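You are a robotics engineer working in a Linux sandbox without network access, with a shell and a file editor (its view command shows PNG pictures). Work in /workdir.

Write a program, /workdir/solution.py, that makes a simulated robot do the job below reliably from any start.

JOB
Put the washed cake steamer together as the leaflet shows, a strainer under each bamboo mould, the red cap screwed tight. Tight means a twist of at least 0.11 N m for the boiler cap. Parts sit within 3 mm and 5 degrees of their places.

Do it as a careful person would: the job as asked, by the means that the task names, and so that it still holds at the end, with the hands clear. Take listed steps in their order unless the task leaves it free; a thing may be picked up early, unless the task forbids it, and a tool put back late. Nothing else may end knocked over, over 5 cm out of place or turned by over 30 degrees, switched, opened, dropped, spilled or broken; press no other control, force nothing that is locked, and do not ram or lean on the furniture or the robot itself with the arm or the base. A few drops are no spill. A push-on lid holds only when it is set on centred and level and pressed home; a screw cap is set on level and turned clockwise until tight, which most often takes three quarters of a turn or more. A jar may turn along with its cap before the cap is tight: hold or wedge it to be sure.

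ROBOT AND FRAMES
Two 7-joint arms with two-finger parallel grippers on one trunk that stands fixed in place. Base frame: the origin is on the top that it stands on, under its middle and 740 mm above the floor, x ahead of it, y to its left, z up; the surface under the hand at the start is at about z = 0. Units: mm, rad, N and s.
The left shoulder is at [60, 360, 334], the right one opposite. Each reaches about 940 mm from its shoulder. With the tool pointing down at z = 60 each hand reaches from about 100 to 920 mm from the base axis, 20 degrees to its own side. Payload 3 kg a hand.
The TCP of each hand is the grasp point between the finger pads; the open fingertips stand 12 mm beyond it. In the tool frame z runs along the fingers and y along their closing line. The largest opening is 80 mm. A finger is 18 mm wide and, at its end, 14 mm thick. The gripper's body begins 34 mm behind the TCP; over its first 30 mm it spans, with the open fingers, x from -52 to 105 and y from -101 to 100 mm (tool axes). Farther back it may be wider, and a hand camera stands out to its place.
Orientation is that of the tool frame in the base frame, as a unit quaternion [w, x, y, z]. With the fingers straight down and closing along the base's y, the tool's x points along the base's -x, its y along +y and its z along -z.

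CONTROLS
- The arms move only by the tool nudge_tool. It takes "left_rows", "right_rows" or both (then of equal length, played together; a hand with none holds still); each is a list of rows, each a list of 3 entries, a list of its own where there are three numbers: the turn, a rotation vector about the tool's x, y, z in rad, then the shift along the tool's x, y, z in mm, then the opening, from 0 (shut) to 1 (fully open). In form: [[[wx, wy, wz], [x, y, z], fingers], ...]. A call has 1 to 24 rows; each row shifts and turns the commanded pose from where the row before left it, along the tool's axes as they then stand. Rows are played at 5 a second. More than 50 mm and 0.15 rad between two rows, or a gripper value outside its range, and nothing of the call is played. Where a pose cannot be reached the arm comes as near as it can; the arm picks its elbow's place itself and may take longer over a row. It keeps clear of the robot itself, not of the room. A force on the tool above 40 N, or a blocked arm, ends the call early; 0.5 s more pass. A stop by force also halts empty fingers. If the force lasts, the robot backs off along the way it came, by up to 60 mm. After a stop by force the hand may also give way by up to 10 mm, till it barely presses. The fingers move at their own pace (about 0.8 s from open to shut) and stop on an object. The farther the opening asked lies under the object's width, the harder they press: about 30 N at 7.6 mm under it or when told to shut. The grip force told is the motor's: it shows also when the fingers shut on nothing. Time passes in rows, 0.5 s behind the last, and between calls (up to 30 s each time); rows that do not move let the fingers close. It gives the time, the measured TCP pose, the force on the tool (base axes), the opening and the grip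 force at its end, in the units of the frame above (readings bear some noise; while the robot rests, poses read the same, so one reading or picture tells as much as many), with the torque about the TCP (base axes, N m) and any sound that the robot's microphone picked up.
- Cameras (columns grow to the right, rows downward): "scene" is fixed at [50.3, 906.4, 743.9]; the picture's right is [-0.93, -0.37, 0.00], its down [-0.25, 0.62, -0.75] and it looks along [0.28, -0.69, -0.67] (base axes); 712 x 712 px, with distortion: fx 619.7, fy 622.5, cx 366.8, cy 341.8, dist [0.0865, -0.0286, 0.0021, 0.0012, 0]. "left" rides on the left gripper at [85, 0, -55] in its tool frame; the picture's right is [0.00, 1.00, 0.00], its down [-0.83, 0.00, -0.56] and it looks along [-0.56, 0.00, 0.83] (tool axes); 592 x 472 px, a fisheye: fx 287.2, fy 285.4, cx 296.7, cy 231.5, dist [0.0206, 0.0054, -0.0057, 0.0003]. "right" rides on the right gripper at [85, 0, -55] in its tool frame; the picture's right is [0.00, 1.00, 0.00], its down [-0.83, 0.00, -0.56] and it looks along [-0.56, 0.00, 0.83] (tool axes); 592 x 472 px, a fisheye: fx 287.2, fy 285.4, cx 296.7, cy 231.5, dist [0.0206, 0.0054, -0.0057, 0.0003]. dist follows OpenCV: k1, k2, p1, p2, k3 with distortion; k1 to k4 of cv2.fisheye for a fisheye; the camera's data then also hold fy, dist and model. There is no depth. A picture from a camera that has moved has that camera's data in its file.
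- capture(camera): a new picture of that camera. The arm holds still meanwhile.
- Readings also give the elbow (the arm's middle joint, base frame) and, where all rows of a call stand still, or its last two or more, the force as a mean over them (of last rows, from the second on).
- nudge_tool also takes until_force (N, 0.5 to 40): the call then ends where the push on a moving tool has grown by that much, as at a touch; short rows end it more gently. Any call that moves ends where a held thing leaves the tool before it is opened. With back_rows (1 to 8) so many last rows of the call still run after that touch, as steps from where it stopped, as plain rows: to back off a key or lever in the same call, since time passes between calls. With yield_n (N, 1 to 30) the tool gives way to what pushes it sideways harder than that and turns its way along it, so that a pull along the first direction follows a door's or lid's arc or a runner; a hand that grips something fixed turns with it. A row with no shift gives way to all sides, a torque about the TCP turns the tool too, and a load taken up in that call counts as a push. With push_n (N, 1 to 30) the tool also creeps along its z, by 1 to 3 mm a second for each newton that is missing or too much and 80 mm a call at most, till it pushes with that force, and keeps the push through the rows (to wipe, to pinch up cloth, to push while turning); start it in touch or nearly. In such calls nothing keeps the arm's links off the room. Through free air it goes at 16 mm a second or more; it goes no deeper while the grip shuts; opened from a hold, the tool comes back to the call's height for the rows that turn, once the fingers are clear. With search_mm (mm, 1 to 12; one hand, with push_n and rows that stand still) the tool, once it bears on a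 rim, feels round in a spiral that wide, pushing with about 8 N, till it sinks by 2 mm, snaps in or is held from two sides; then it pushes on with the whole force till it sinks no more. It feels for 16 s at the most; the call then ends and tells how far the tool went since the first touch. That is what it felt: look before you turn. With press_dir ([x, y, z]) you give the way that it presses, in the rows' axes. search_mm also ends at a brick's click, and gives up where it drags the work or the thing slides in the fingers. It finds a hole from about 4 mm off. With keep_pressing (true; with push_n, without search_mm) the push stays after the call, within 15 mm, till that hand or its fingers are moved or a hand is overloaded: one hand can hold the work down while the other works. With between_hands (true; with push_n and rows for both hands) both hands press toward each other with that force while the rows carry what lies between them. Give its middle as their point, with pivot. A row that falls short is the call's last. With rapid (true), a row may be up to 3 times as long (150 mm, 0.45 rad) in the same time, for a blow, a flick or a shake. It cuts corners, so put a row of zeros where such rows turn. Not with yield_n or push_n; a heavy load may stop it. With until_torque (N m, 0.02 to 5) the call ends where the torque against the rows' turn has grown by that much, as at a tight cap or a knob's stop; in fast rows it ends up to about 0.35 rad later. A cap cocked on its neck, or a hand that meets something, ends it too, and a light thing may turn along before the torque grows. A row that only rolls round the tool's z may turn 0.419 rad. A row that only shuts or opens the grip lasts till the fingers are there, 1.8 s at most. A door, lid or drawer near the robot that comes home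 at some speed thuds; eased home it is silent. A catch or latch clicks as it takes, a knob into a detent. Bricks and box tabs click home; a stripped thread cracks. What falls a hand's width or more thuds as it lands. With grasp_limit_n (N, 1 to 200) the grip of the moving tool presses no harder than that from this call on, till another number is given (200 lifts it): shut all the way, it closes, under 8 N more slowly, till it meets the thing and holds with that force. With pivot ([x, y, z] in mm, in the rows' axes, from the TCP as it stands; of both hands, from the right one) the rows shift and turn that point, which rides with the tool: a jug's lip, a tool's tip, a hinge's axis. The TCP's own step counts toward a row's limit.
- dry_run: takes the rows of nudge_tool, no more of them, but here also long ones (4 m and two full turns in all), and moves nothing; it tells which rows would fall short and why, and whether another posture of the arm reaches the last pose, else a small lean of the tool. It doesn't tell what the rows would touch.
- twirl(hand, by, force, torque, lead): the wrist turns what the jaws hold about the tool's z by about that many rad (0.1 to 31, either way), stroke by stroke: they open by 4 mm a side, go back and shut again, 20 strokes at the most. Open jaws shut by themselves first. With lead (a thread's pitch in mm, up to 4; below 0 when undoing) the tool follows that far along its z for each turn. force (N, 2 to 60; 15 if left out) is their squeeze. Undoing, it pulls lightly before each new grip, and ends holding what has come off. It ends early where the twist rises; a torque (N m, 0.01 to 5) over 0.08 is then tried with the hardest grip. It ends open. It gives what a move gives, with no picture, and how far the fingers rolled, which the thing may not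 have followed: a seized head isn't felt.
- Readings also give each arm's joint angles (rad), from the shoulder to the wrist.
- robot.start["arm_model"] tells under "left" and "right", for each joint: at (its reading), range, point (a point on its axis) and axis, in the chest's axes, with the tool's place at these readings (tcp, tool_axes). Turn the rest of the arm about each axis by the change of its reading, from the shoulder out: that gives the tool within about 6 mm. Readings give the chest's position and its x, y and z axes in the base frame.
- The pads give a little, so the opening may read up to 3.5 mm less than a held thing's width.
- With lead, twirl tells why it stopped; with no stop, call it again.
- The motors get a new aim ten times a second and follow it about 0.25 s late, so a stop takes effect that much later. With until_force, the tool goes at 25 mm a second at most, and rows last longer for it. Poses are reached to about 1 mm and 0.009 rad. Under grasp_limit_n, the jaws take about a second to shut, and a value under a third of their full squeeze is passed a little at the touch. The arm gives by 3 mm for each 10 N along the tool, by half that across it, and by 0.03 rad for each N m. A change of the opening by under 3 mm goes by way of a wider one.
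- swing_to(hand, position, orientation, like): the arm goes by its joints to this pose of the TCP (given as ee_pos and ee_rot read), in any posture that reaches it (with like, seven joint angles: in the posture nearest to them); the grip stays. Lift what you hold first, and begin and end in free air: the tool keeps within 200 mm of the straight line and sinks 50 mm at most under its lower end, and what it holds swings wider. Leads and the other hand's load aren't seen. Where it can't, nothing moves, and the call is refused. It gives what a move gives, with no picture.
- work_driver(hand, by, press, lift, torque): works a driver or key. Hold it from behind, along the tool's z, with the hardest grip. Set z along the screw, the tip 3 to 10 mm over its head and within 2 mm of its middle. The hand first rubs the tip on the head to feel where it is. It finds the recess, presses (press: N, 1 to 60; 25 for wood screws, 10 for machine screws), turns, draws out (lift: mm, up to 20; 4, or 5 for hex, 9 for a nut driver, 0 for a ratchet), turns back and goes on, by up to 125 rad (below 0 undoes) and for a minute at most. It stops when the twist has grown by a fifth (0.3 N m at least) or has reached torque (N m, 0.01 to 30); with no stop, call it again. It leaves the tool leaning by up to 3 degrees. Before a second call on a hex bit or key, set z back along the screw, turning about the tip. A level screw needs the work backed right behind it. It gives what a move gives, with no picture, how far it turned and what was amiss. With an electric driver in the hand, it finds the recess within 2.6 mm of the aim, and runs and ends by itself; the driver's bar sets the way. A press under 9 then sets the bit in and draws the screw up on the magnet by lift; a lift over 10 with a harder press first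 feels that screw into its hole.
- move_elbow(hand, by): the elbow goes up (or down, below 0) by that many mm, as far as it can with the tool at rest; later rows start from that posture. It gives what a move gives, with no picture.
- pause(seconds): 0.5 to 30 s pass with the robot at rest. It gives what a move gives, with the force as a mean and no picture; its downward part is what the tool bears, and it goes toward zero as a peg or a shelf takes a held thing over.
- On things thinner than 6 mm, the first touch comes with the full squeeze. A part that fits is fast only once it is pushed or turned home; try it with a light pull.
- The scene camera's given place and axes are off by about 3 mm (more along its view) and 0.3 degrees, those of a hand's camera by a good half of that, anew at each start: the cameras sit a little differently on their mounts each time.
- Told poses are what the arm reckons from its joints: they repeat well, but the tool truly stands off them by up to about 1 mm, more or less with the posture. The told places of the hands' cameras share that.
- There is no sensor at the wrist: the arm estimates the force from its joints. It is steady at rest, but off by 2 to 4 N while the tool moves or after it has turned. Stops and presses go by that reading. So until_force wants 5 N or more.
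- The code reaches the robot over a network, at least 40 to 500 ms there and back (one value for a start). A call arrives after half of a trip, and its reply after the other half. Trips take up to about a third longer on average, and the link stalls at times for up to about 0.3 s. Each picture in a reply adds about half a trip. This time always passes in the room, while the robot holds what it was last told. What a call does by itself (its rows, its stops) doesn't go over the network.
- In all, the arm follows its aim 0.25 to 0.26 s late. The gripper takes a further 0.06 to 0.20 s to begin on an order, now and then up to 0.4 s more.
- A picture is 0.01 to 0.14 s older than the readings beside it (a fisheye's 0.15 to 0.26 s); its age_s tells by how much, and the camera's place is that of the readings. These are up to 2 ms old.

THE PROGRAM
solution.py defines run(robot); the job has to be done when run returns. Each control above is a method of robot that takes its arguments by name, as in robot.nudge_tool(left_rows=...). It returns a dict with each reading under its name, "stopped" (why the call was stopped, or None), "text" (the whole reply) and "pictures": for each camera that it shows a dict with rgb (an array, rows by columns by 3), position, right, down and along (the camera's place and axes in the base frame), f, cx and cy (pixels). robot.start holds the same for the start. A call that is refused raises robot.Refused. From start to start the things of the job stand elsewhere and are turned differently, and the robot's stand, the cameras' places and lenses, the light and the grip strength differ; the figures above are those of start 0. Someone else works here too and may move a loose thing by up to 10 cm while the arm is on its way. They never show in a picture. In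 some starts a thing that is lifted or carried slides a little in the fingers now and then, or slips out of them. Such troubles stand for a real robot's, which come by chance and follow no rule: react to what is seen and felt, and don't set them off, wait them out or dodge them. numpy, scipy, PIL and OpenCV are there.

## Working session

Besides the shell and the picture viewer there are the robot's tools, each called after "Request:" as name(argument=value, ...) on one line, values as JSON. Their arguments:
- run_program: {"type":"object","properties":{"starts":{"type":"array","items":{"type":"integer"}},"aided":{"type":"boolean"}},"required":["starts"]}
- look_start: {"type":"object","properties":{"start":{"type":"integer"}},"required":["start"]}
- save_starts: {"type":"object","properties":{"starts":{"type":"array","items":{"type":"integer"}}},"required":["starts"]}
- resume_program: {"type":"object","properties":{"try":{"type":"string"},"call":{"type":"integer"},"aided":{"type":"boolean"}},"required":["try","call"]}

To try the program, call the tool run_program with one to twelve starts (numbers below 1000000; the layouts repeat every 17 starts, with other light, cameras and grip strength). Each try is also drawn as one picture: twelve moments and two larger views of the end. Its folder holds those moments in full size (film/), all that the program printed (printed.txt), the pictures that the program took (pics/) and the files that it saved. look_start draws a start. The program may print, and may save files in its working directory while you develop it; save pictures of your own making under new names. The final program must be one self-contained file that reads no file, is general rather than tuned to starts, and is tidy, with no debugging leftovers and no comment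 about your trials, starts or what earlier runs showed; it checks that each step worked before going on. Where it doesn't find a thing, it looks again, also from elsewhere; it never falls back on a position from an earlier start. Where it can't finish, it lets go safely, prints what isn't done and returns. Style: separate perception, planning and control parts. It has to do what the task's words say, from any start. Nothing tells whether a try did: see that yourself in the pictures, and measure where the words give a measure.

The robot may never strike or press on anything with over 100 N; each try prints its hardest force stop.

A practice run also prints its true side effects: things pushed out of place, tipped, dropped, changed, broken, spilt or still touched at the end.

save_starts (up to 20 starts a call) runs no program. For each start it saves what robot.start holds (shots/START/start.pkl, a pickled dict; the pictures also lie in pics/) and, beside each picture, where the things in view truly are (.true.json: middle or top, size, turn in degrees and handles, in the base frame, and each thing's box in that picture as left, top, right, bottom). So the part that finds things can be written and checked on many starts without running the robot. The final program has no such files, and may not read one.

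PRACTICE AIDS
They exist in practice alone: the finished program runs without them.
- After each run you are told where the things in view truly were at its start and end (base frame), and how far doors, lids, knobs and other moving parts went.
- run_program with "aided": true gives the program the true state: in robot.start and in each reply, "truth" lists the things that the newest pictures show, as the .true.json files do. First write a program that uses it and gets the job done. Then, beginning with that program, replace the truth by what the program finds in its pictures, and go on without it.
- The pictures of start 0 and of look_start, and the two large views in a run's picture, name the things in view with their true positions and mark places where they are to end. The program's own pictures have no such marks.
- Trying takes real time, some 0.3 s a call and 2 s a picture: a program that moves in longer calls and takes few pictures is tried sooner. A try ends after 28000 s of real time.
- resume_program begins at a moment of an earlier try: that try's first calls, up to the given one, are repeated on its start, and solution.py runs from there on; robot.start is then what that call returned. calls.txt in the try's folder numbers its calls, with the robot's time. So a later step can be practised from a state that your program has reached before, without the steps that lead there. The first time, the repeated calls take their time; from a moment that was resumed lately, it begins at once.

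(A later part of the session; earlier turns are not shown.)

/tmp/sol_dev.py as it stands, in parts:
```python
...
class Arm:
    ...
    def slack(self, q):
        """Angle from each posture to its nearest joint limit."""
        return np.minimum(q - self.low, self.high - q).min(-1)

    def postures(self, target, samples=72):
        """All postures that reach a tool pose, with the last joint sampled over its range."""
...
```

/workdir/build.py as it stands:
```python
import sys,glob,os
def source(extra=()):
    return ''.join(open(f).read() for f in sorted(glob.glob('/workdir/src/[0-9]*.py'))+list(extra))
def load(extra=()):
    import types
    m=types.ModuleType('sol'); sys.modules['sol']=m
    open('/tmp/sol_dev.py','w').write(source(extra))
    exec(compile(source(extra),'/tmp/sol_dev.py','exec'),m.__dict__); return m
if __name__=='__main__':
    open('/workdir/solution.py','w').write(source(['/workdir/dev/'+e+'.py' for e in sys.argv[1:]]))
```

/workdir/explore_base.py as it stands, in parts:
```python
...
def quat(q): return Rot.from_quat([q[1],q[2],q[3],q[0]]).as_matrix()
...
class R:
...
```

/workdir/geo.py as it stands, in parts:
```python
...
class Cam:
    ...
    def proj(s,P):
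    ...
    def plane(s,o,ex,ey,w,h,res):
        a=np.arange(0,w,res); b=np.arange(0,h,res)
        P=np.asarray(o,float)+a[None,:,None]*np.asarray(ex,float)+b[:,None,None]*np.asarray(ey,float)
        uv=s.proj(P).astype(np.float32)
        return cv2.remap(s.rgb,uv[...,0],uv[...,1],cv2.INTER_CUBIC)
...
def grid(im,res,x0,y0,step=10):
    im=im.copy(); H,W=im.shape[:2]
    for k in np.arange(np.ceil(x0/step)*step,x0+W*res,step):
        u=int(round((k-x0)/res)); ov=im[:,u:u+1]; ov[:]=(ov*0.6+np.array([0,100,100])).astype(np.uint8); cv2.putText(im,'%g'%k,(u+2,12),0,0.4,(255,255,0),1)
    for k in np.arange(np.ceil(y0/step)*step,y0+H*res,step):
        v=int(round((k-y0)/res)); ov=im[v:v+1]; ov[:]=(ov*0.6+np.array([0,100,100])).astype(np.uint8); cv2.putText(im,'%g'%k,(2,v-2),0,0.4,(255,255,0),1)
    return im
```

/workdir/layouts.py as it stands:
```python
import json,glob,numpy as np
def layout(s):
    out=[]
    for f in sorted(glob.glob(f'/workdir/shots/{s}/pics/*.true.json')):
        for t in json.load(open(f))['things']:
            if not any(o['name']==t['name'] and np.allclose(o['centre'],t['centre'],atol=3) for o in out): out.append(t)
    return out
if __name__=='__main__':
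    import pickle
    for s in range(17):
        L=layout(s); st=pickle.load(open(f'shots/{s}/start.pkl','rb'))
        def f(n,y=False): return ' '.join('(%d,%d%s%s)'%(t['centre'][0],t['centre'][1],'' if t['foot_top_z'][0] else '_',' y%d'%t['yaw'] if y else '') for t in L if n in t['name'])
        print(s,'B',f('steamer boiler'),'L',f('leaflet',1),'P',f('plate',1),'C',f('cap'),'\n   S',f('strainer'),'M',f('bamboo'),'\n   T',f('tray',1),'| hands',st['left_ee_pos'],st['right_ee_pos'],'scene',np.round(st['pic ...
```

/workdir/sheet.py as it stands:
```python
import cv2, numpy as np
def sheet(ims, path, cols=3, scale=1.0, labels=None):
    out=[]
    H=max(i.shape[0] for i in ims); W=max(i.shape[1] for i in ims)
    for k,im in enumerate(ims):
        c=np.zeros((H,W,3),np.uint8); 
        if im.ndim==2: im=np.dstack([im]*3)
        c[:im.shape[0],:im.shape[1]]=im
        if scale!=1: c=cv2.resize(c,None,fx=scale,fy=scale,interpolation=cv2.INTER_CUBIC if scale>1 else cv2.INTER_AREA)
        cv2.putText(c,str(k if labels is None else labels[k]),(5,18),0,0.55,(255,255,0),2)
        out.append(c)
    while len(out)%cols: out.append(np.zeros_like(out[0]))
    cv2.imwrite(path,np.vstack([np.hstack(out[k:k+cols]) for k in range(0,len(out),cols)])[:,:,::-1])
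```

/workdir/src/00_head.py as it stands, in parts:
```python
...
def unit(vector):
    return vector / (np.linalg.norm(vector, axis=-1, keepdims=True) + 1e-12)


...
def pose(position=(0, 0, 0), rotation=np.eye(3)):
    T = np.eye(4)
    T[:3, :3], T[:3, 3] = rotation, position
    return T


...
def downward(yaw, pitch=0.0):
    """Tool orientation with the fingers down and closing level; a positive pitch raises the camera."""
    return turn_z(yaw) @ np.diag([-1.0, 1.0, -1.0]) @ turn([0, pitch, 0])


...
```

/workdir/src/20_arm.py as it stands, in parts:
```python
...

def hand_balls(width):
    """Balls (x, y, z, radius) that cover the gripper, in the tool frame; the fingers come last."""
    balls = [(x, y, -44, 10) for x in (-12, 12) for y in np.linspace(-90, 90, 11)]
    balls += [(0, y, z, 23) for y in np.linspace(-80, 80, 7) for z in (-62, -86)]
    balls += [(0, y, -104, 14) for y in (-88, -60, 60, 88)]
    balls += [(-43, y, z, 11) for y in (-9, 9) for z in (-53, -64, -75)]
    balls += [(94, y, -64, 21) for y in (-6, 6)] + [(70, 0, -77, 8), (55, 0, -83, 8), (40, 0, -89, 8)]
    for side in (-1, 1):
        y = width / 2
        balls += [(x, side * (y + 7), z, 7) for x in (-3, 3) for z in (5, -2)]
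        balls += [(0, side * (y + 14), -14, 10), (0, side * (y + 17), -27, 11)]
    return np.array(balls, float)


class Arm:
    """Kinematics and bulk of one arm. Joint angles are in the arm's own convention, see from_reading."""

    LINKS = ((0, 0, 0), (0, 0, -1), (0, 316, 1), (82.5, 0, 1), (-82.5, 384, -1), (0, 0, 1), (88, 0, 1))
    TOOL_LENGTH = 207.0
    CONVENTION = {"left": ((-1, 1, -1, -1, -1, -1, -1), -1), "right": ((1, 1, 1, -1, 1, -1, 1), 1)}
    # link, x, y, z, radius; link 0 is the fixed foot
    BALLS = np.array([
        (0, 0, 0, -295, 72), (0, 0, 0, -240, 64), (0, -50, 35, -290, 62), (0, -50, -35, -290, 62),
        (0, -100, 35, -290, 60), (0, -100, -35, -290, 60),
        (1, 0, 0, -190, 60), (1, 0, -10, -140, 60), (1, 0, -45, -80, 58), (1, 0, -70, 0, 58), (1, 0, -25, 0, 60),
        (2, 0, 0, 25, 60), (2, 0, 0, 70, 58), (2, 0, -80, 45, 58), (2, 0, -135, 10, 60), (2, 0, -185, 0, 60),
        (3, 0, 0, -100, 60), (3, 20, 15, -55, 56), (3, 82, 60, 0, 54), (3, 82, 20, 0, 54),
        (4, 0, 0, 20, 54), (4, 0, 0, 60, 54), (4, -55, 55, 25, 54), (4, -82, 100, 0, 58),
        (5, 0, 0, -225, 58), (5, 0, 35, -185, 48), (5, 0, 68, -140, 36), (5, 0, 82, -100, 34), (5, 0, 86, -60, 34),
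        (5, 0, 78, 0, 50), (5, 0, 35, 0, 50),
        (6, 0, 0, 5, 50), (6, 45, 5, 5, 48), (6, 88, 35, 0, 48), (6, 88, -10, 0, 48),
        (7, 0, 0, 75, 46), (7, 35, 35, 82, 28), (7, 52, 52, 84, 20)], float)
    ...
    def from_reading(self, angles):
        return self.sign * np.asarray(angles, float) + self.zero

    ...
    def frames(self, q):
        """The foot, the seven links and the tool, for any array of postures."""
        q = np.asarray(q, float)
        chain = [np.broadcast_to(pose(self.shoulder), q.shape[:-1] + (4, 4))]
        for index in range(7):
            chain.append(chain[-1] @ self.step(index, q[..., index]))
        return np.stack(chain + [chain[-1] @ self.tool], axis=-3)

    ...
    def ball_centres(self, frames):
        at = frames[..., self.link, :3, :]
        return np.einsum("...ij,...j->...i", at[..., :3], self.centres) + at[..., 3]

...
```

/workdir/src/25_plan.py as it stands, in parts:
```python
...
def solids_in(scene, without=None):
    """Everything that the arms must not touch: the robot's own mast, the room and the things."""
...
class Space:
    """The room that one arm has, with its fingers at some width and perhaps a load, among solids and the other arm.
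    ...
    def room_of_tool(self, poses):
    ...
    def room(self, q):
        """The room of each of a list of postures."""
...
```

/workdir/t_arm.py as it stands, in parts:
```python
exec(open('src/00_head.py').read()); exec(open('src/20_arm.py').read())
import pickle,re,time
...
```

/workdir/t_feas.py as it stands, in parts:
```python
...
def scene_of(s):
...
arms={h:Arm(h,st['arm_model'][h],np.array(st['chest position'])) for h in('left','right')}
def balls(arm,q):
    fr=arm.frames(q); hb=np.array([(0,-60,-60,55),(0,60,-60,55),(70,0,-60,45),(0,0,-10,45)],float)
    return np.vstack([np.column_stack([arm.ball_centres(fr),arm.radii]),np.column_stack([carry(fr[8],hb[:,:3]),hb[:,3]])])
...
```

```bash
cd /workdir && cat > t_why.py <<'EOF'
from t_feas import *
park={}
for h,sg in(('left',1),('right',-1)):
    a=arms[h]; Q=a.postures(pose([380,sg*360,600],downward(0,0.5)),200); park[h]=Q[np.argmin(np.abs(Q[:,0])+np.abs(Q[:,2]))]
for s,xy in [(0,(195,354)),(2,(149,-24)),(4,(300,206)),(6,(196,372)),(7,(470,-240)),(9,(95,-17)),(11,(344,3)),(12,(194,-451)),(13,(494,28)),(13,(217,-105)),(16,(176,-233)),(16,(136,-489))]:
    sc=scene_of(s); th=[t for t in sc.things if np.allclose(t.pose[:2,3],xy)][0]
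    print('==',s,xy,th.kind.name)
    for h in arms:
        a=arms[h]; o='left' if h=='right' else 'right'; ob=balls(arms[o],park[o]); sol=solids_in(sc,th); w=2*th.kind.radius+16
        work=Space(a,sol,ob,w,Space.WORK)
        out=[]
        for pitch in(-20,-10,0,10,20,30,40,50):
            T=np.array([pose(th.pose[:3,3]+th.kind.grip*UP,downward(np.radians(yaw),np.radians(pitch))) for yaw in np.arange(0,360,5)])
            rt=work.room_of_tool(T); best=-99
            for k in np.flatnonzero(rt>max(-8,rt.max()-30)):
                Q=a.postures(T[k],48); Q=Q[a.slack(Q)>0.06]
                if len(Q): best=max(best,work.room(Q).max())
            out.append('%d: %.0f(y%d)/%.0f'%(pitch,rt.max(),5*rt.argmax(),best))
        print('  ',h,'  '.join(out))
EOF
OMP_NUM_THREADS=1 python3 t_why.py
```

```text
== 0 (195, 354) strainer
   left -20: 1(y90)/-2  -10: 1(y90)/-1  0: 1(y90)/-1  10: 1(y90)/-6  20: 1(y90)/-4  30: 1(y180)/-3  40: 1(y90)/-2  50: 1(y285)/-0
   right -20: -2(y180)/-2  -10: -1(y180)/-1  0: -1(y180)/-1  10: -7(y310)/-7  20: -6(y305)/-6  30: -5(y305)/-5  40: -2(y0)/-2  50: -1(y0)/-1
== 2 (149, -24) strainer
   left -20: -3(y225)/-3  -10: 1(y120)/1  0: 5(y125)/4  10: 5(y35)/5  20: 3(y40)/3  30: -0(y25)/-2  40: -3(y15)/-28  50: -5(y5)/-53
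   right -20: -3(y225)/-3  -10: 1(y120)/1  0: 5(y125)/5  10: 5(y35)/5  20: 3(y40)/3  30: -0(y25)/-4  40: -3(y15)/-28  50: -5(y5)/-53
== 4 (300, 206) strainer
   left -20: -2(y270)/-2  -10: -4(y270)/-4  0: -13(y300)/-99  10: -22(y305)/-99  20: -10(y125)/-99  30: -1(y90)/-1  40: -1(y90)/-1  50: -4(y150)/-7
   right -20: -2(y270)/-2  -10: -4(y270)/-4  0: -13(y300)/-99  10: -22(y305)/-99  20: -10(y125)/-99  30: -1(y90)/-1  40: -1(y90)/-1  50: -4(y150)/-19
== 6 (196, 372) strainer
   left -20: 2(y0)/-1  -10: 1(y0)/-0  0: 0(y0)/0  10: 1(y180)/-6  20: 2(y180)/-5  30: 2(y180)/-3  40: 2(y180)/-1  50: 1(y180)/-1
   right -20: -1(y180)/-1  -10: -0(y180)/-0  0: 0(y180)/-2  10: -8(y220)/-99  20: -6(y55)/-99  30: -4(y60)/-7  40: -3(y0)/-3  50: -2(y65)/-4
== 7 (470, -240) cap
   left -20: -10(y215)/-99  -10: -5(y205)/-5  0: -5(y180)/-5  10: -17(y160)/-99  20: -15(y320)/-99  30: -2(y325)/-3  40: 8(y15)/3  50: -4(y0)/-39
   right -20: -10(y215)/-99  -10: -5(y205)/-5  0: -5(y180)/-5  10: -17(y160)/-99  20: -15(y320)/-99  30: -2(y325)/-2  40: 8(y15)/-0  50: -4(y0)/-39
== 9 (95, -17) strainer
   left -20: -16(y115)/-99  -10: -22(y120)/-99  0: -27(y310)/-99  10: -19(y305)/-99  20: -16(y30)/-99  30: -16(y40)/-99  40: -15(y285)/-99  50: -10(y285)/-99
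   right -20: -16(y115)/-99  -10: -22(y120)/-99  0: -27(y310)/-99  10: -19(y305)/-99  20: -16(y30)/-99  30: -16(y40)/-99  40: -15(y285)/-99  50: -10(y285)/-99
== 11 (344, 3) strainer
   left -20: -0(y270)/-0  -10: -7(y270)/-7  0: -17(y270)/-99  10: -23(y60)/-99  20: -10(y60)/-99  30: -1(y90)/-1  40: -3(y95)/-3  50: -9(y115)/-99
   right -20: -0(y270)/-0  -10: -7(y270)/-7  0: -17(y270)/-99  10: -23(y60)/-99  20: -10(y60)/-99  30: -1(y90)/-1  40: -3(y95)/-3  50: -9(y115)/-99
== 12 (194, -451) cap
   left -20: -4(y140)/-30  -10: -2(y205)/-99  0: -2(y20)/-99  10: -2(y25)/-73  20: -4(y320)/-28  30: -2(y325)/-99  40: 0(y330)/-99  50: -1(y325)/-99
   right -20: 10(y15)/-4  -10: 8(y20)/3  0: 4(y25)/2  10: 8(y200)/1  20: 10(y195)/-3  30: 12(y190)/-2  40: 12(y185)/0  50: 0(y180)/-1
== 13 (494, 28) strainer
   left -20: -0(y225)/-0  -10: -0(y225)/-0  0: -0(y220)/-0  10: 0(y320)/0  20: 1(y320)/1  30: 1(y320)/1  40: 0(y220)/-1  50: -5(y140)/-6
   right -20: -0(y225)/-0  -10: -0(y225)/-0  0: -0(y220)/-0  10: 0(y320)/0  20: 1(y320)/1  30: 1(y320)/1  40: 0(y220)/-1  50: -5(y140)/-5
== 13 (217, -105) strainer
   left -20: -1(y0)/-1  -10: -12(y0)/-99  0: -22(y335)/-99  10: -27(y170)/-99  20: -14(y170)/-99  30: -4(y170)/-4  40: -3(y205)/-3  50: -3(y210)/-3
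   right -20: -1(y0)/-1  -10: -12(y0)/-99  0: -22(y335)/-99  10: -27(y170)/-99  20: -14(y170)/-99  30: -4(y170)/-4  40: -3(y205)/-3  50: -3(y210)/-3
== 16 (176, -233) strainer
   left -20: -4(y5)/-20  -10: 7(y0)/-5  0: 15(y0)/15  10: 7(y0)/7  20: 2(y225)/-5  30: 7(y200)/-4  40: 0(y125)/0  50: -3(y120)/-3
   right -20: 14(y5)/-0  -10: 28(y20)/11  0: 19(y0)/19  10: 7(y20)/7  20: 2(y225)/-4  30: 15(y215)/1  40: 9(y175)/0  50: -3(y155)/-3
== 16 (136, -489) cap
   left -20: -1(y160)/-99  -10: 6(y165)/-99  0: 0(y165)/-99  10: 1(y350)/-99  20: -2(y150)/-90  30: -12(y335)/-99  40: -24(y145)/-99  50: -22(y225)/-99
   right -20: 13(y355)/-1  -10: 16(y350)/6  0: 12(y350)/2  10: 14(y175)/4  20: 19(y180)/-4  30: 19(y170)/-25  40: 8(y170)/-28  50: -4(y155)/-29
```

```bash
cd /workdir && cat > m4.py <<'EOF'
from geo import *
from explore_base import quat
import build; S=build.load()
L=pickle.load(open('runs/004_start4/log.pkl','rb'))
ims=[]
for k in (17,18):
    c,p,st,_=L[k]; cam=Cam(p); P=np.array(st['right_ee_pos']); R=quat(st['right_ee_rot']); print(P,R.round(2),cam.pos)
    if k==17: im=cam.plane(P+R@[-80,-0,-170],R[:,0],R[:,2],220,200,0.25); im=grid(im,0.25,-80,-170,20)
    else: im=cam.plane(P+R@[0,-110,-170],R[:,1],R[:,2],220,200,0.25); im=grid(im,0.25,-110,-170,20)
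    ims.append(im); print(R.T@(cam.pos-P))
sheet(ims,'my/a.png',2)
EOF
python3 m4.py; python3 - <<'EOF'
import cv2,sys
sys.path.insert(0,'/workdir')
from sheet import sheet
import pickle
ims=[]
for s,box in ((0,(190,0,400,150)),(8,(100,0,450,250)),(5,(100,0,450,250)),(12,(100,0,500,300))):
    im=pickle.load(open(f'/workdir/shots/{s}/start.pkl','rb'))['pictures']['scene']['rgb']
    ims.append(im)
sheet(ims,'/workdir/my/b.png',2,1.3)
EOF
```

```text
[399.7 -74.7 249.5] [[-1. -0.  0.]
 [-0.  1. -0.]
 [-0. -0. -1.]] [399.8 296.8 268.1]
[ -0.92028922 371.42161211 -20.08380265]
[400.1 -74.3 249.6] [[ 0. -1. -0.]
 [-1. -0. -0.]
 [ 0.  0. -1.]] [399.7 296.9 268. ]
[-371.17328681   -0.62363607  -18.92517463]
```

View /workdir/my/a.png

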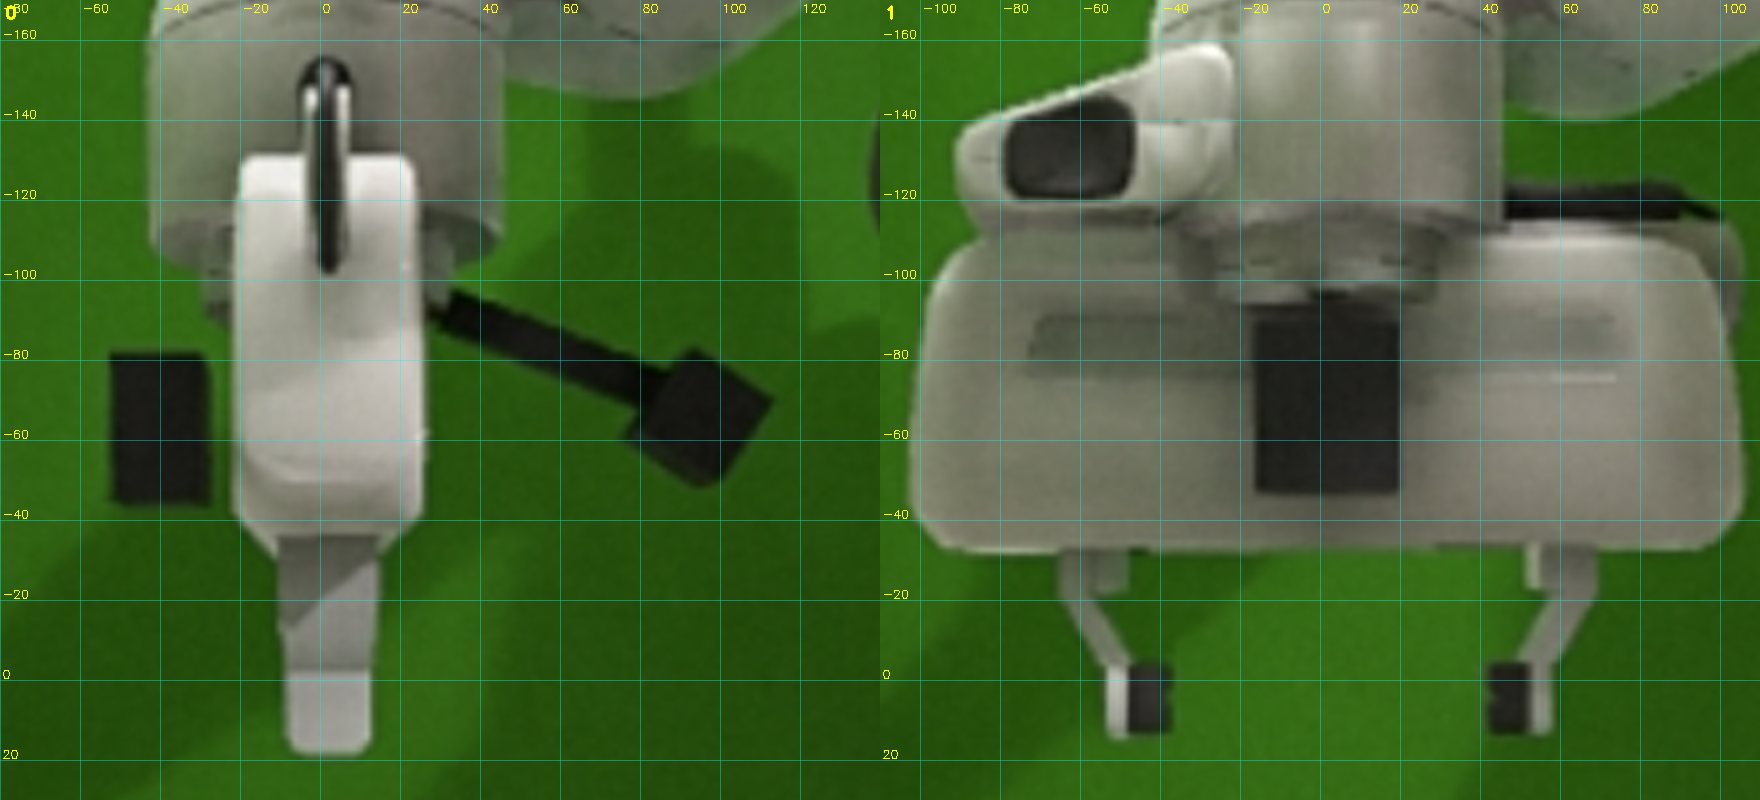

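View /workdir/my/b.png

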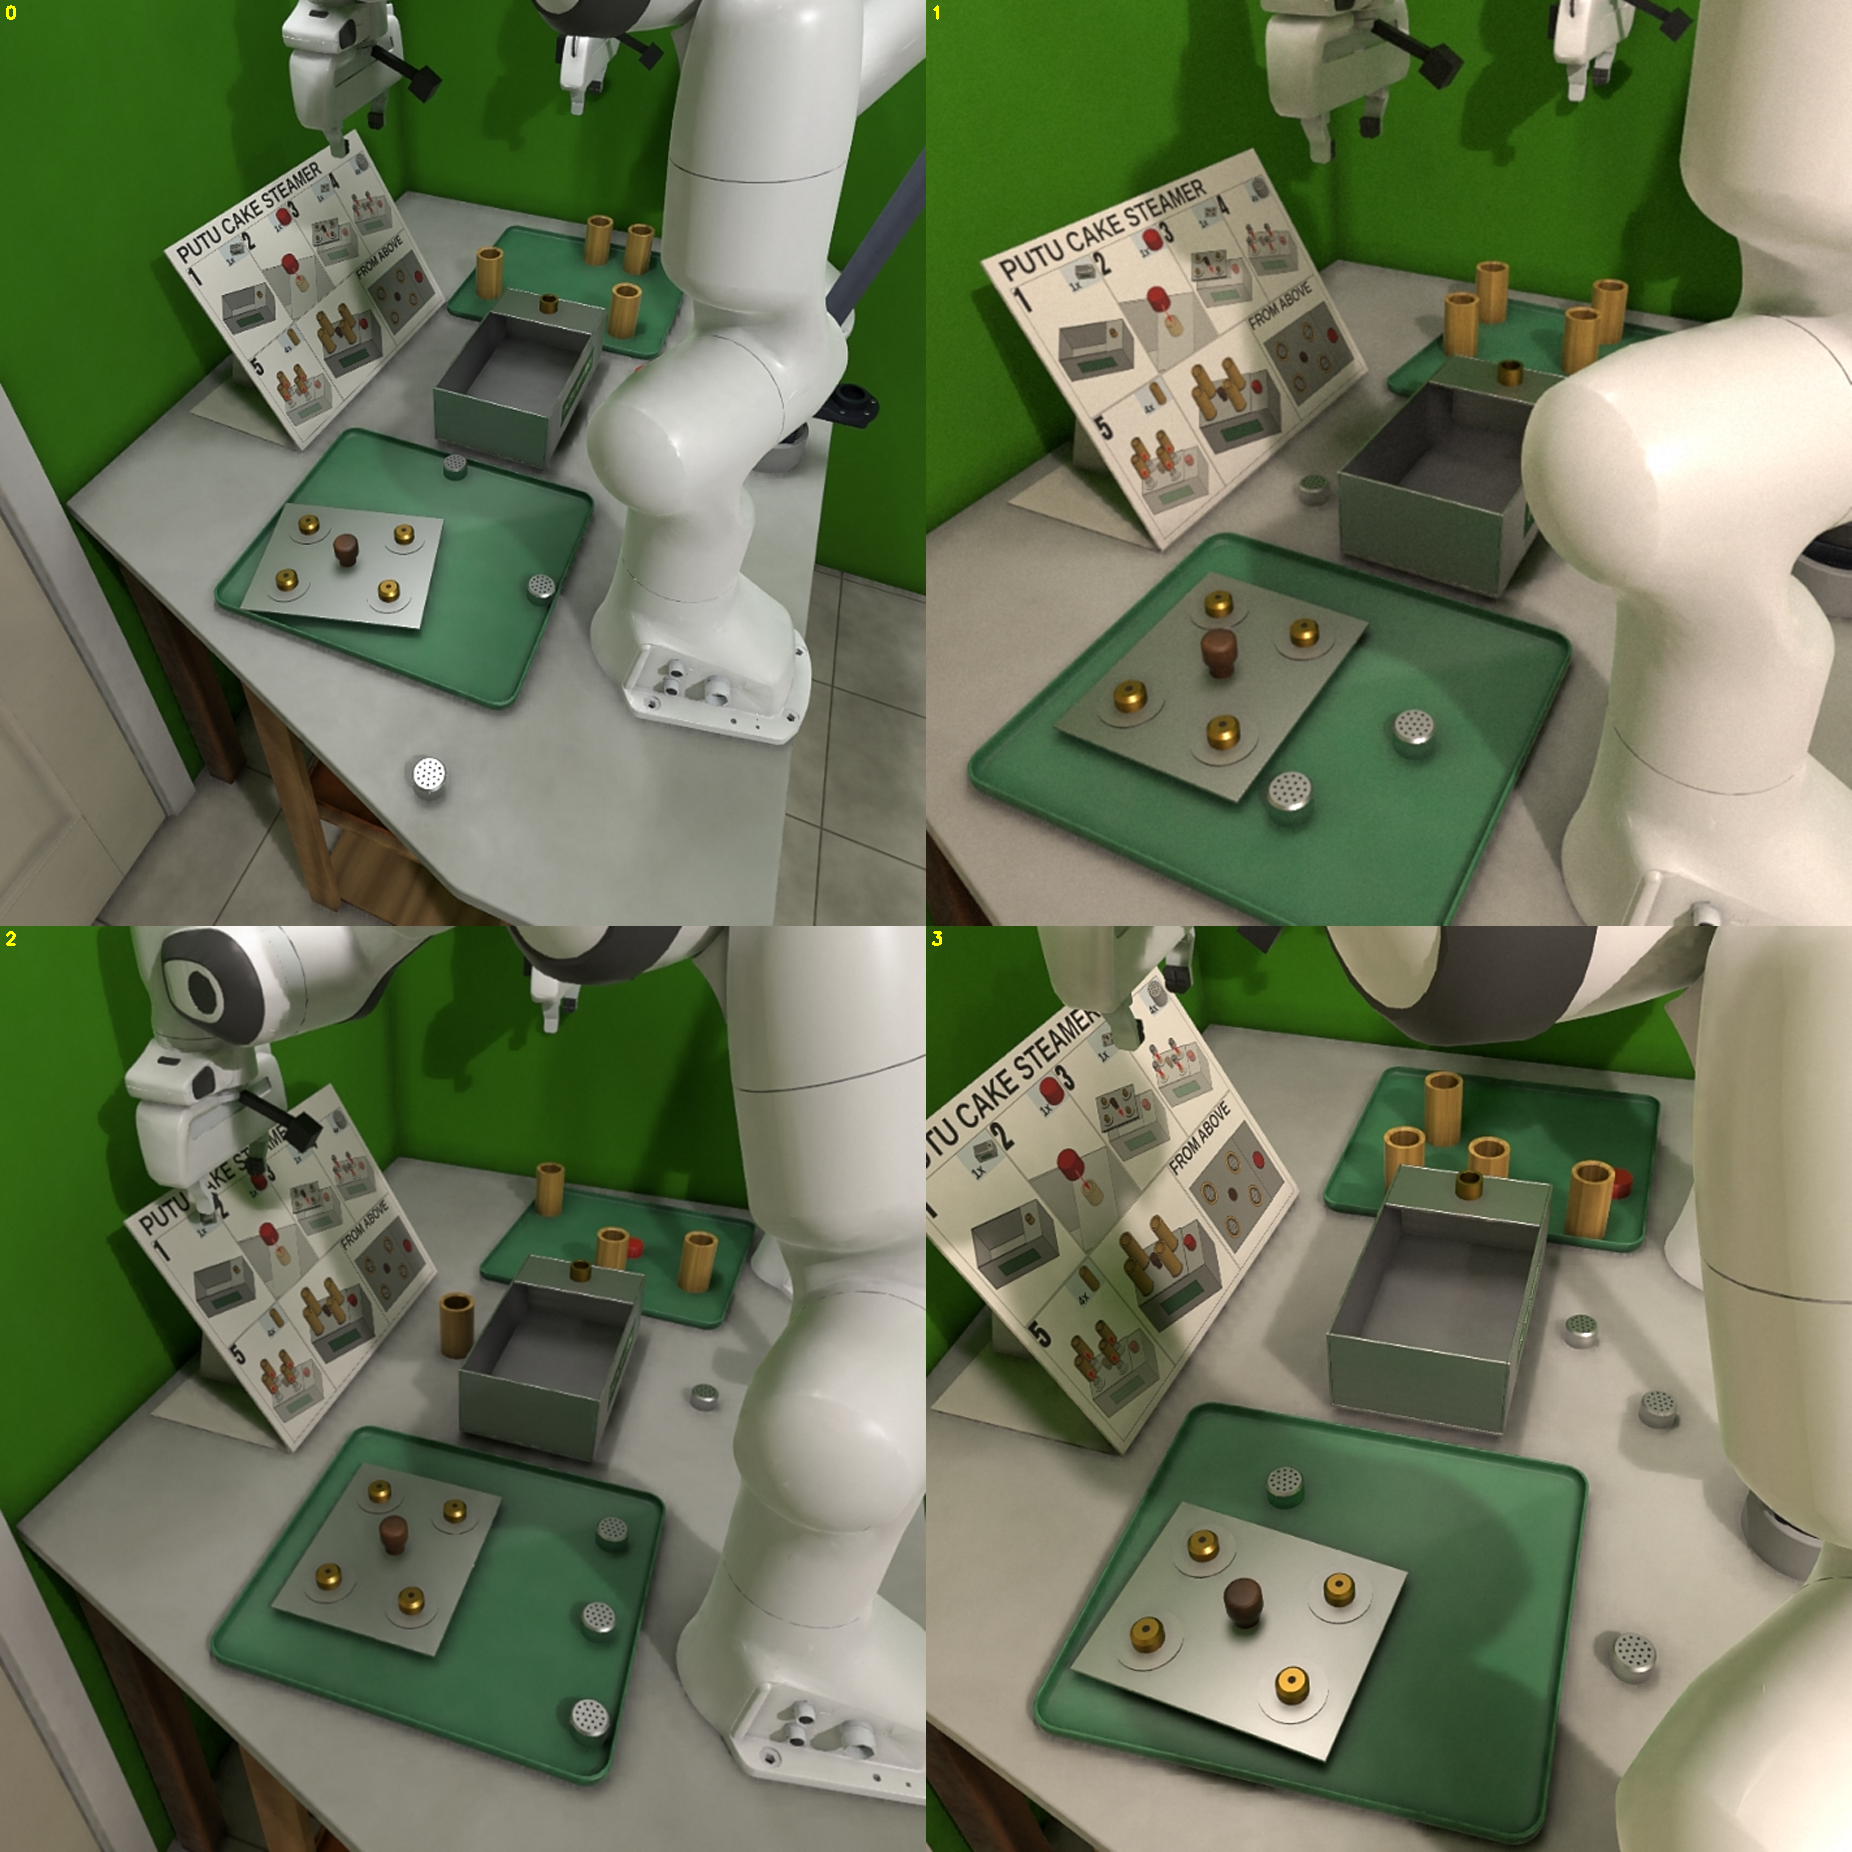

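```bash
cd /workdir && cat > m5.py <<'EOF'
from geo import *
import build; S=build.load()
L=pickle.load(open('runs/004_start4/log.pkl','rb'))
ims=[]
def crop(cam,P,r=70,z=4):
    u,v=cam.proj(P); 
    M=np.array([[z,0,-z*(u-r)],[0,z,-z*(v-r)]]); return cv2.warpAffine(cam.rgb,M,(2*r*z,2*r*z),flags=cv2.INTER_CUBIC),M
cams=[Cam(L[k][1]) for k in(0,1,9,10,17,19)]
for s in (1,3,6,7,2,12): cams.append(Cam(pickle.load(open(f'shots/{s}/start.pkl','rb'))['pictures']['scene']))
def box(x0,x1,y0,y1,z0,z1):
    c=np.array([(x,y,z) for x in(x0,x1) for y in(y0,y1) for z in(z0,z1)],float)
    return np.vstack([np.linspace(c[i],c[j],40) for i in range(8) for j in range(i) if (c[i]!=c[j]).sum()==1])
t=np.linspace(0,6.28,60)
P=np.vstack([box(-120,72,-28,28,85,112)]+[np.c_[50*np.cos(t),50*np.sin(t),z+0*t] for z in(0,50)])
for cam in cams:
    im,M=crop(cam,[0,0,70],r=75,z=3); im=(255*(im/255.)**0.6).astype(np.uint8)
    for u,v in cam.proj(P)@M[:,:2].T+M[:,2]:
        if abs(u)<1e4 and abs(v)<1e4: cv2.circle(im,(int(u),int(v)),0,(255,0,0),-1)
    ims.append(im)
sheet(ims,'my/a.png',4)
EOF
python3 m5.py
```

```text
(no output)
```

View /workdir/my/a.png

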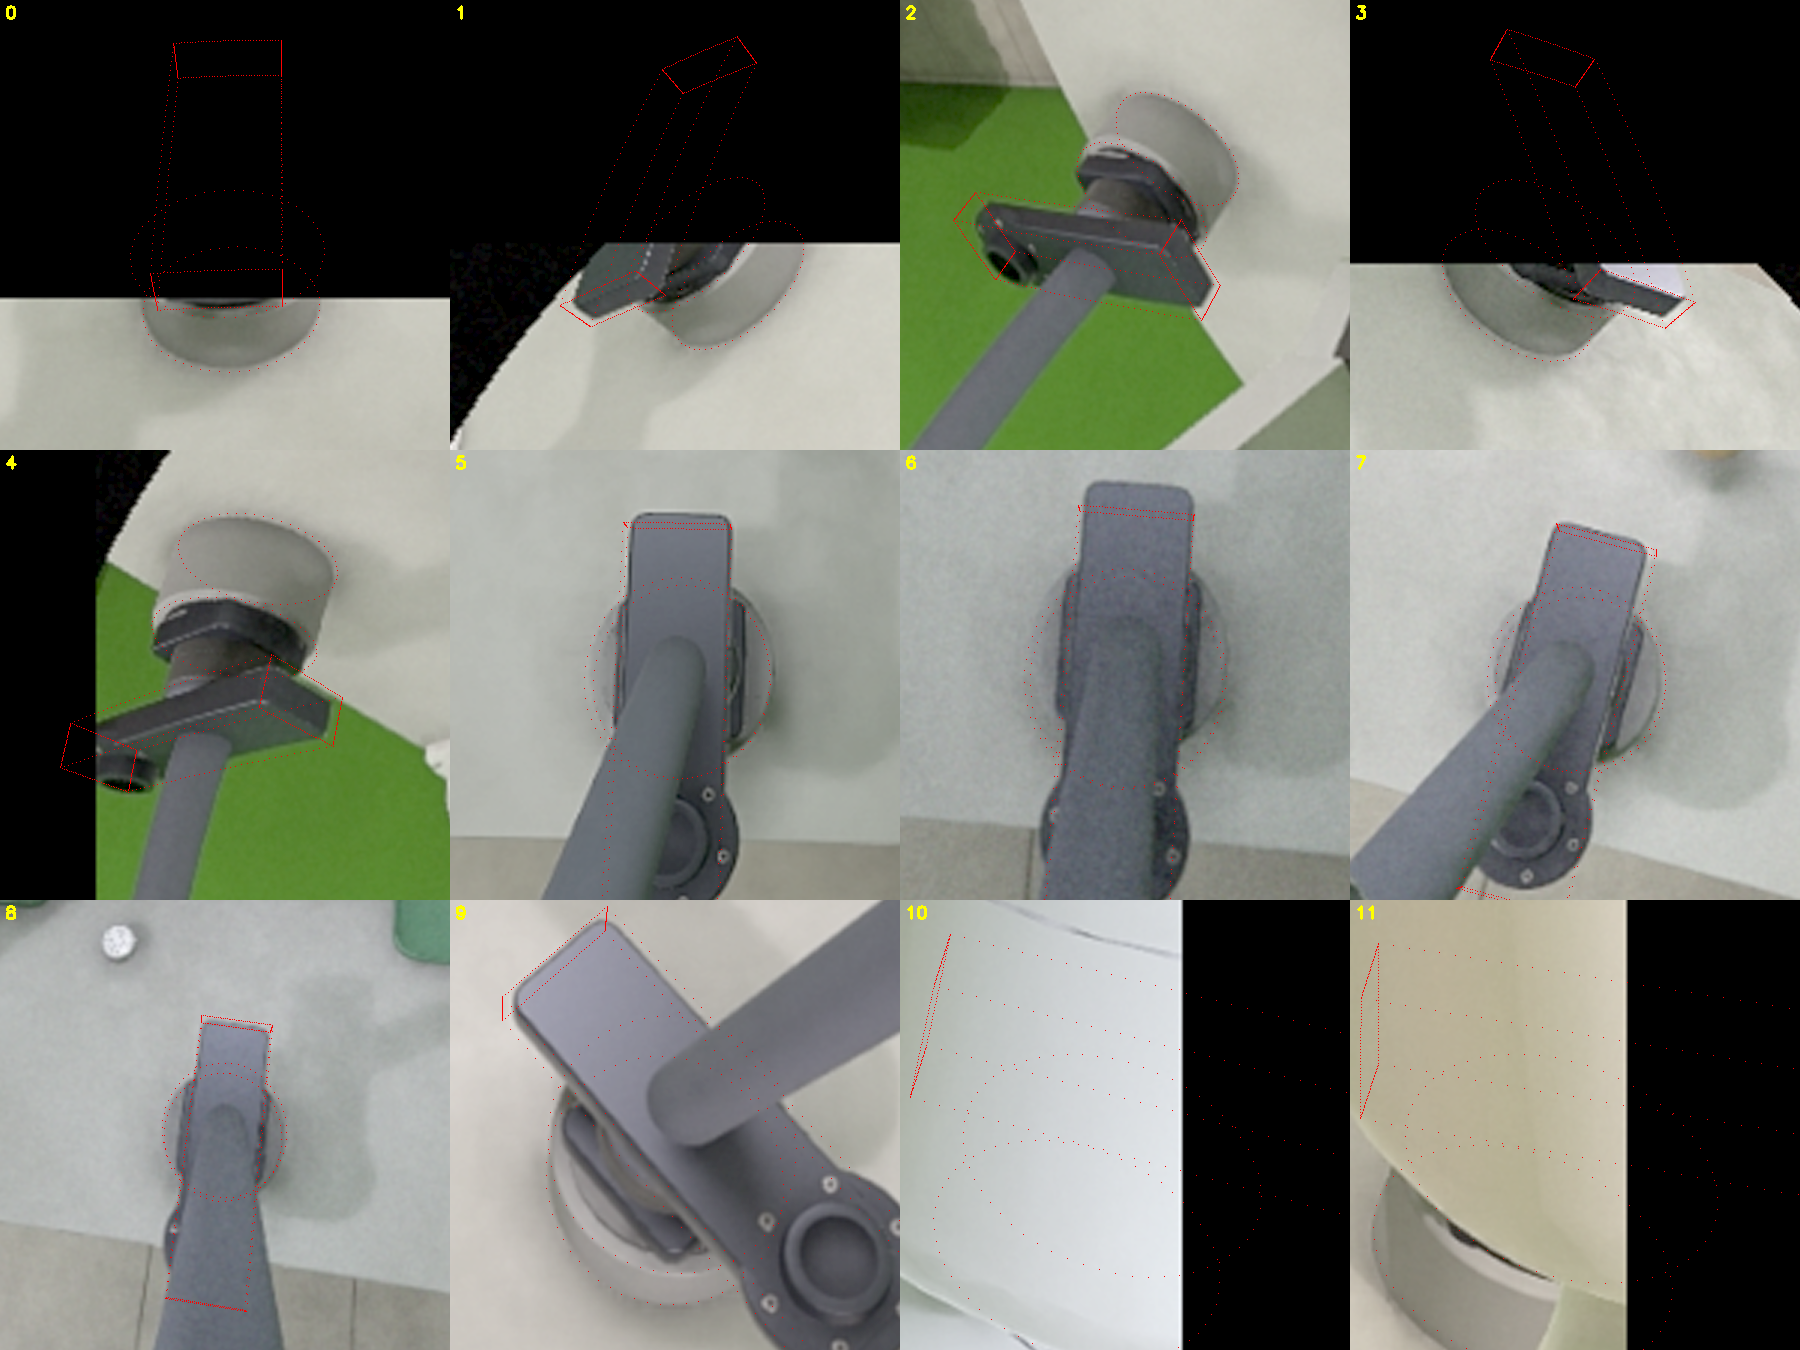

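```bash
cd /workdir && df -h /workdir | tail -1 && python3 - <<'EOF'
import re
p='src/20_arm.py'; s=open(p).read()
a=s.index('def hand_balls'); b=s.index('class Arm:')
s=s[:a]+'''FINGER_BALLS = 16


def hand_balls(width):
    """Balls (x, y, z, radius) that cover the gripper, in the tool frame; the fingers come last."""
    balls = [(x, y, -44, 10) for x in (-10.5, 10.5) for y in np.linspace(-91, 91, 14)]
    balls += [(0, y, -62, 22) for y in np.linspace(-80, 80, 9)]
    balls += [(0, y, -86, 31 - abs(y) / 10) for y in np.linspace(-78, 78, 7)]
    balls += [(0, y, -108, 16) for y in (-88, -60, 60, 88)]
    balls += [(-46, y, z, 7) for y in (-10, 10) for z in (-50, -59, -68, -77)] + [(-34, y, -51, 7) for y in (-10, 10)]
    balls += [(x, y, z, 8.5) for x, z in ((86, -64), (96, -57), (103, -67), (93, -74)) for y in (-6, 6)]
    balls += [(72, 0, -76, 7), (58, 0, -82, 7), (44, 0, -88, 7)]
    for side in (-1, 1):
        y = width / 2
        balls += [(x, side * (y + 7), z, 7) for x in (-2.5, 2.5) for z in (5, -2)]
        balls += [(0, side * (y + out), z, 10.5) for out, z in ((10, -10), (14, -17), (17, -23), (17, -30))]
    return np.array(balls, float)


'''+s[b:]
s=s.replace('''(0, 0, 0, -295, 72), (0, 0, 0, -240, 64), (0, -50, 35, -290, 62), (0, -50, -35, -290, 62),
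        (0, -100, 35, -290, 60), (0, -100, -35, -290, 60),''','''(0, 0, 0, -310, 74), (0, 0, 0, -240, 62), (0, 35, -50, -295, 62), (0, -35, -50, -295, 62),
        (0, 42, -105, -300, 60), (0, -42, -105, -300, 60),''')
open(p,'w').write(s)
EOF
cat > m6.py <<'EOF'
from geo import *
import build; S=build.load()
ims=[]
for s in (0,12,4,7):
    st=pickle.load(open(f'shots/{s}/start.pkl','rb')); cam=Cam(st['pictures']['scene']); im=cam.rgb.copy()
    for h in('left','right'):
        a=S.Arm(h,st['arm_model'][h],np.array(st['chest position'])); q=a.from_reading(st[h+'_joint angles']); C=a.ball_centres(a.frames(q))
        for c,r,l in zip(C,a.radii,a.link):
            if l>1: continue
            d=S.unit(c-cam.pos); u=S.unit(np.cross(d,[0,0,1.])); v=np.cross(d,u); t=np.linspace(0,6.3,50)[:,None]
            pts=cam.proj(c+r*(np.cos(t)*u+np.sin(t)*v))
            if np.abs(pts).max()<1500: cv2.polylines(im,[pts.astype(np.int32)],0,(255,0,0) if l==0 else (0,0,255),1)
    ims.append(im)
sheet(ims,'my/a.png',2)
EOF
python3 m6.py
```

```text
/dev/vda        252G  1.6G   80G   2% /
```

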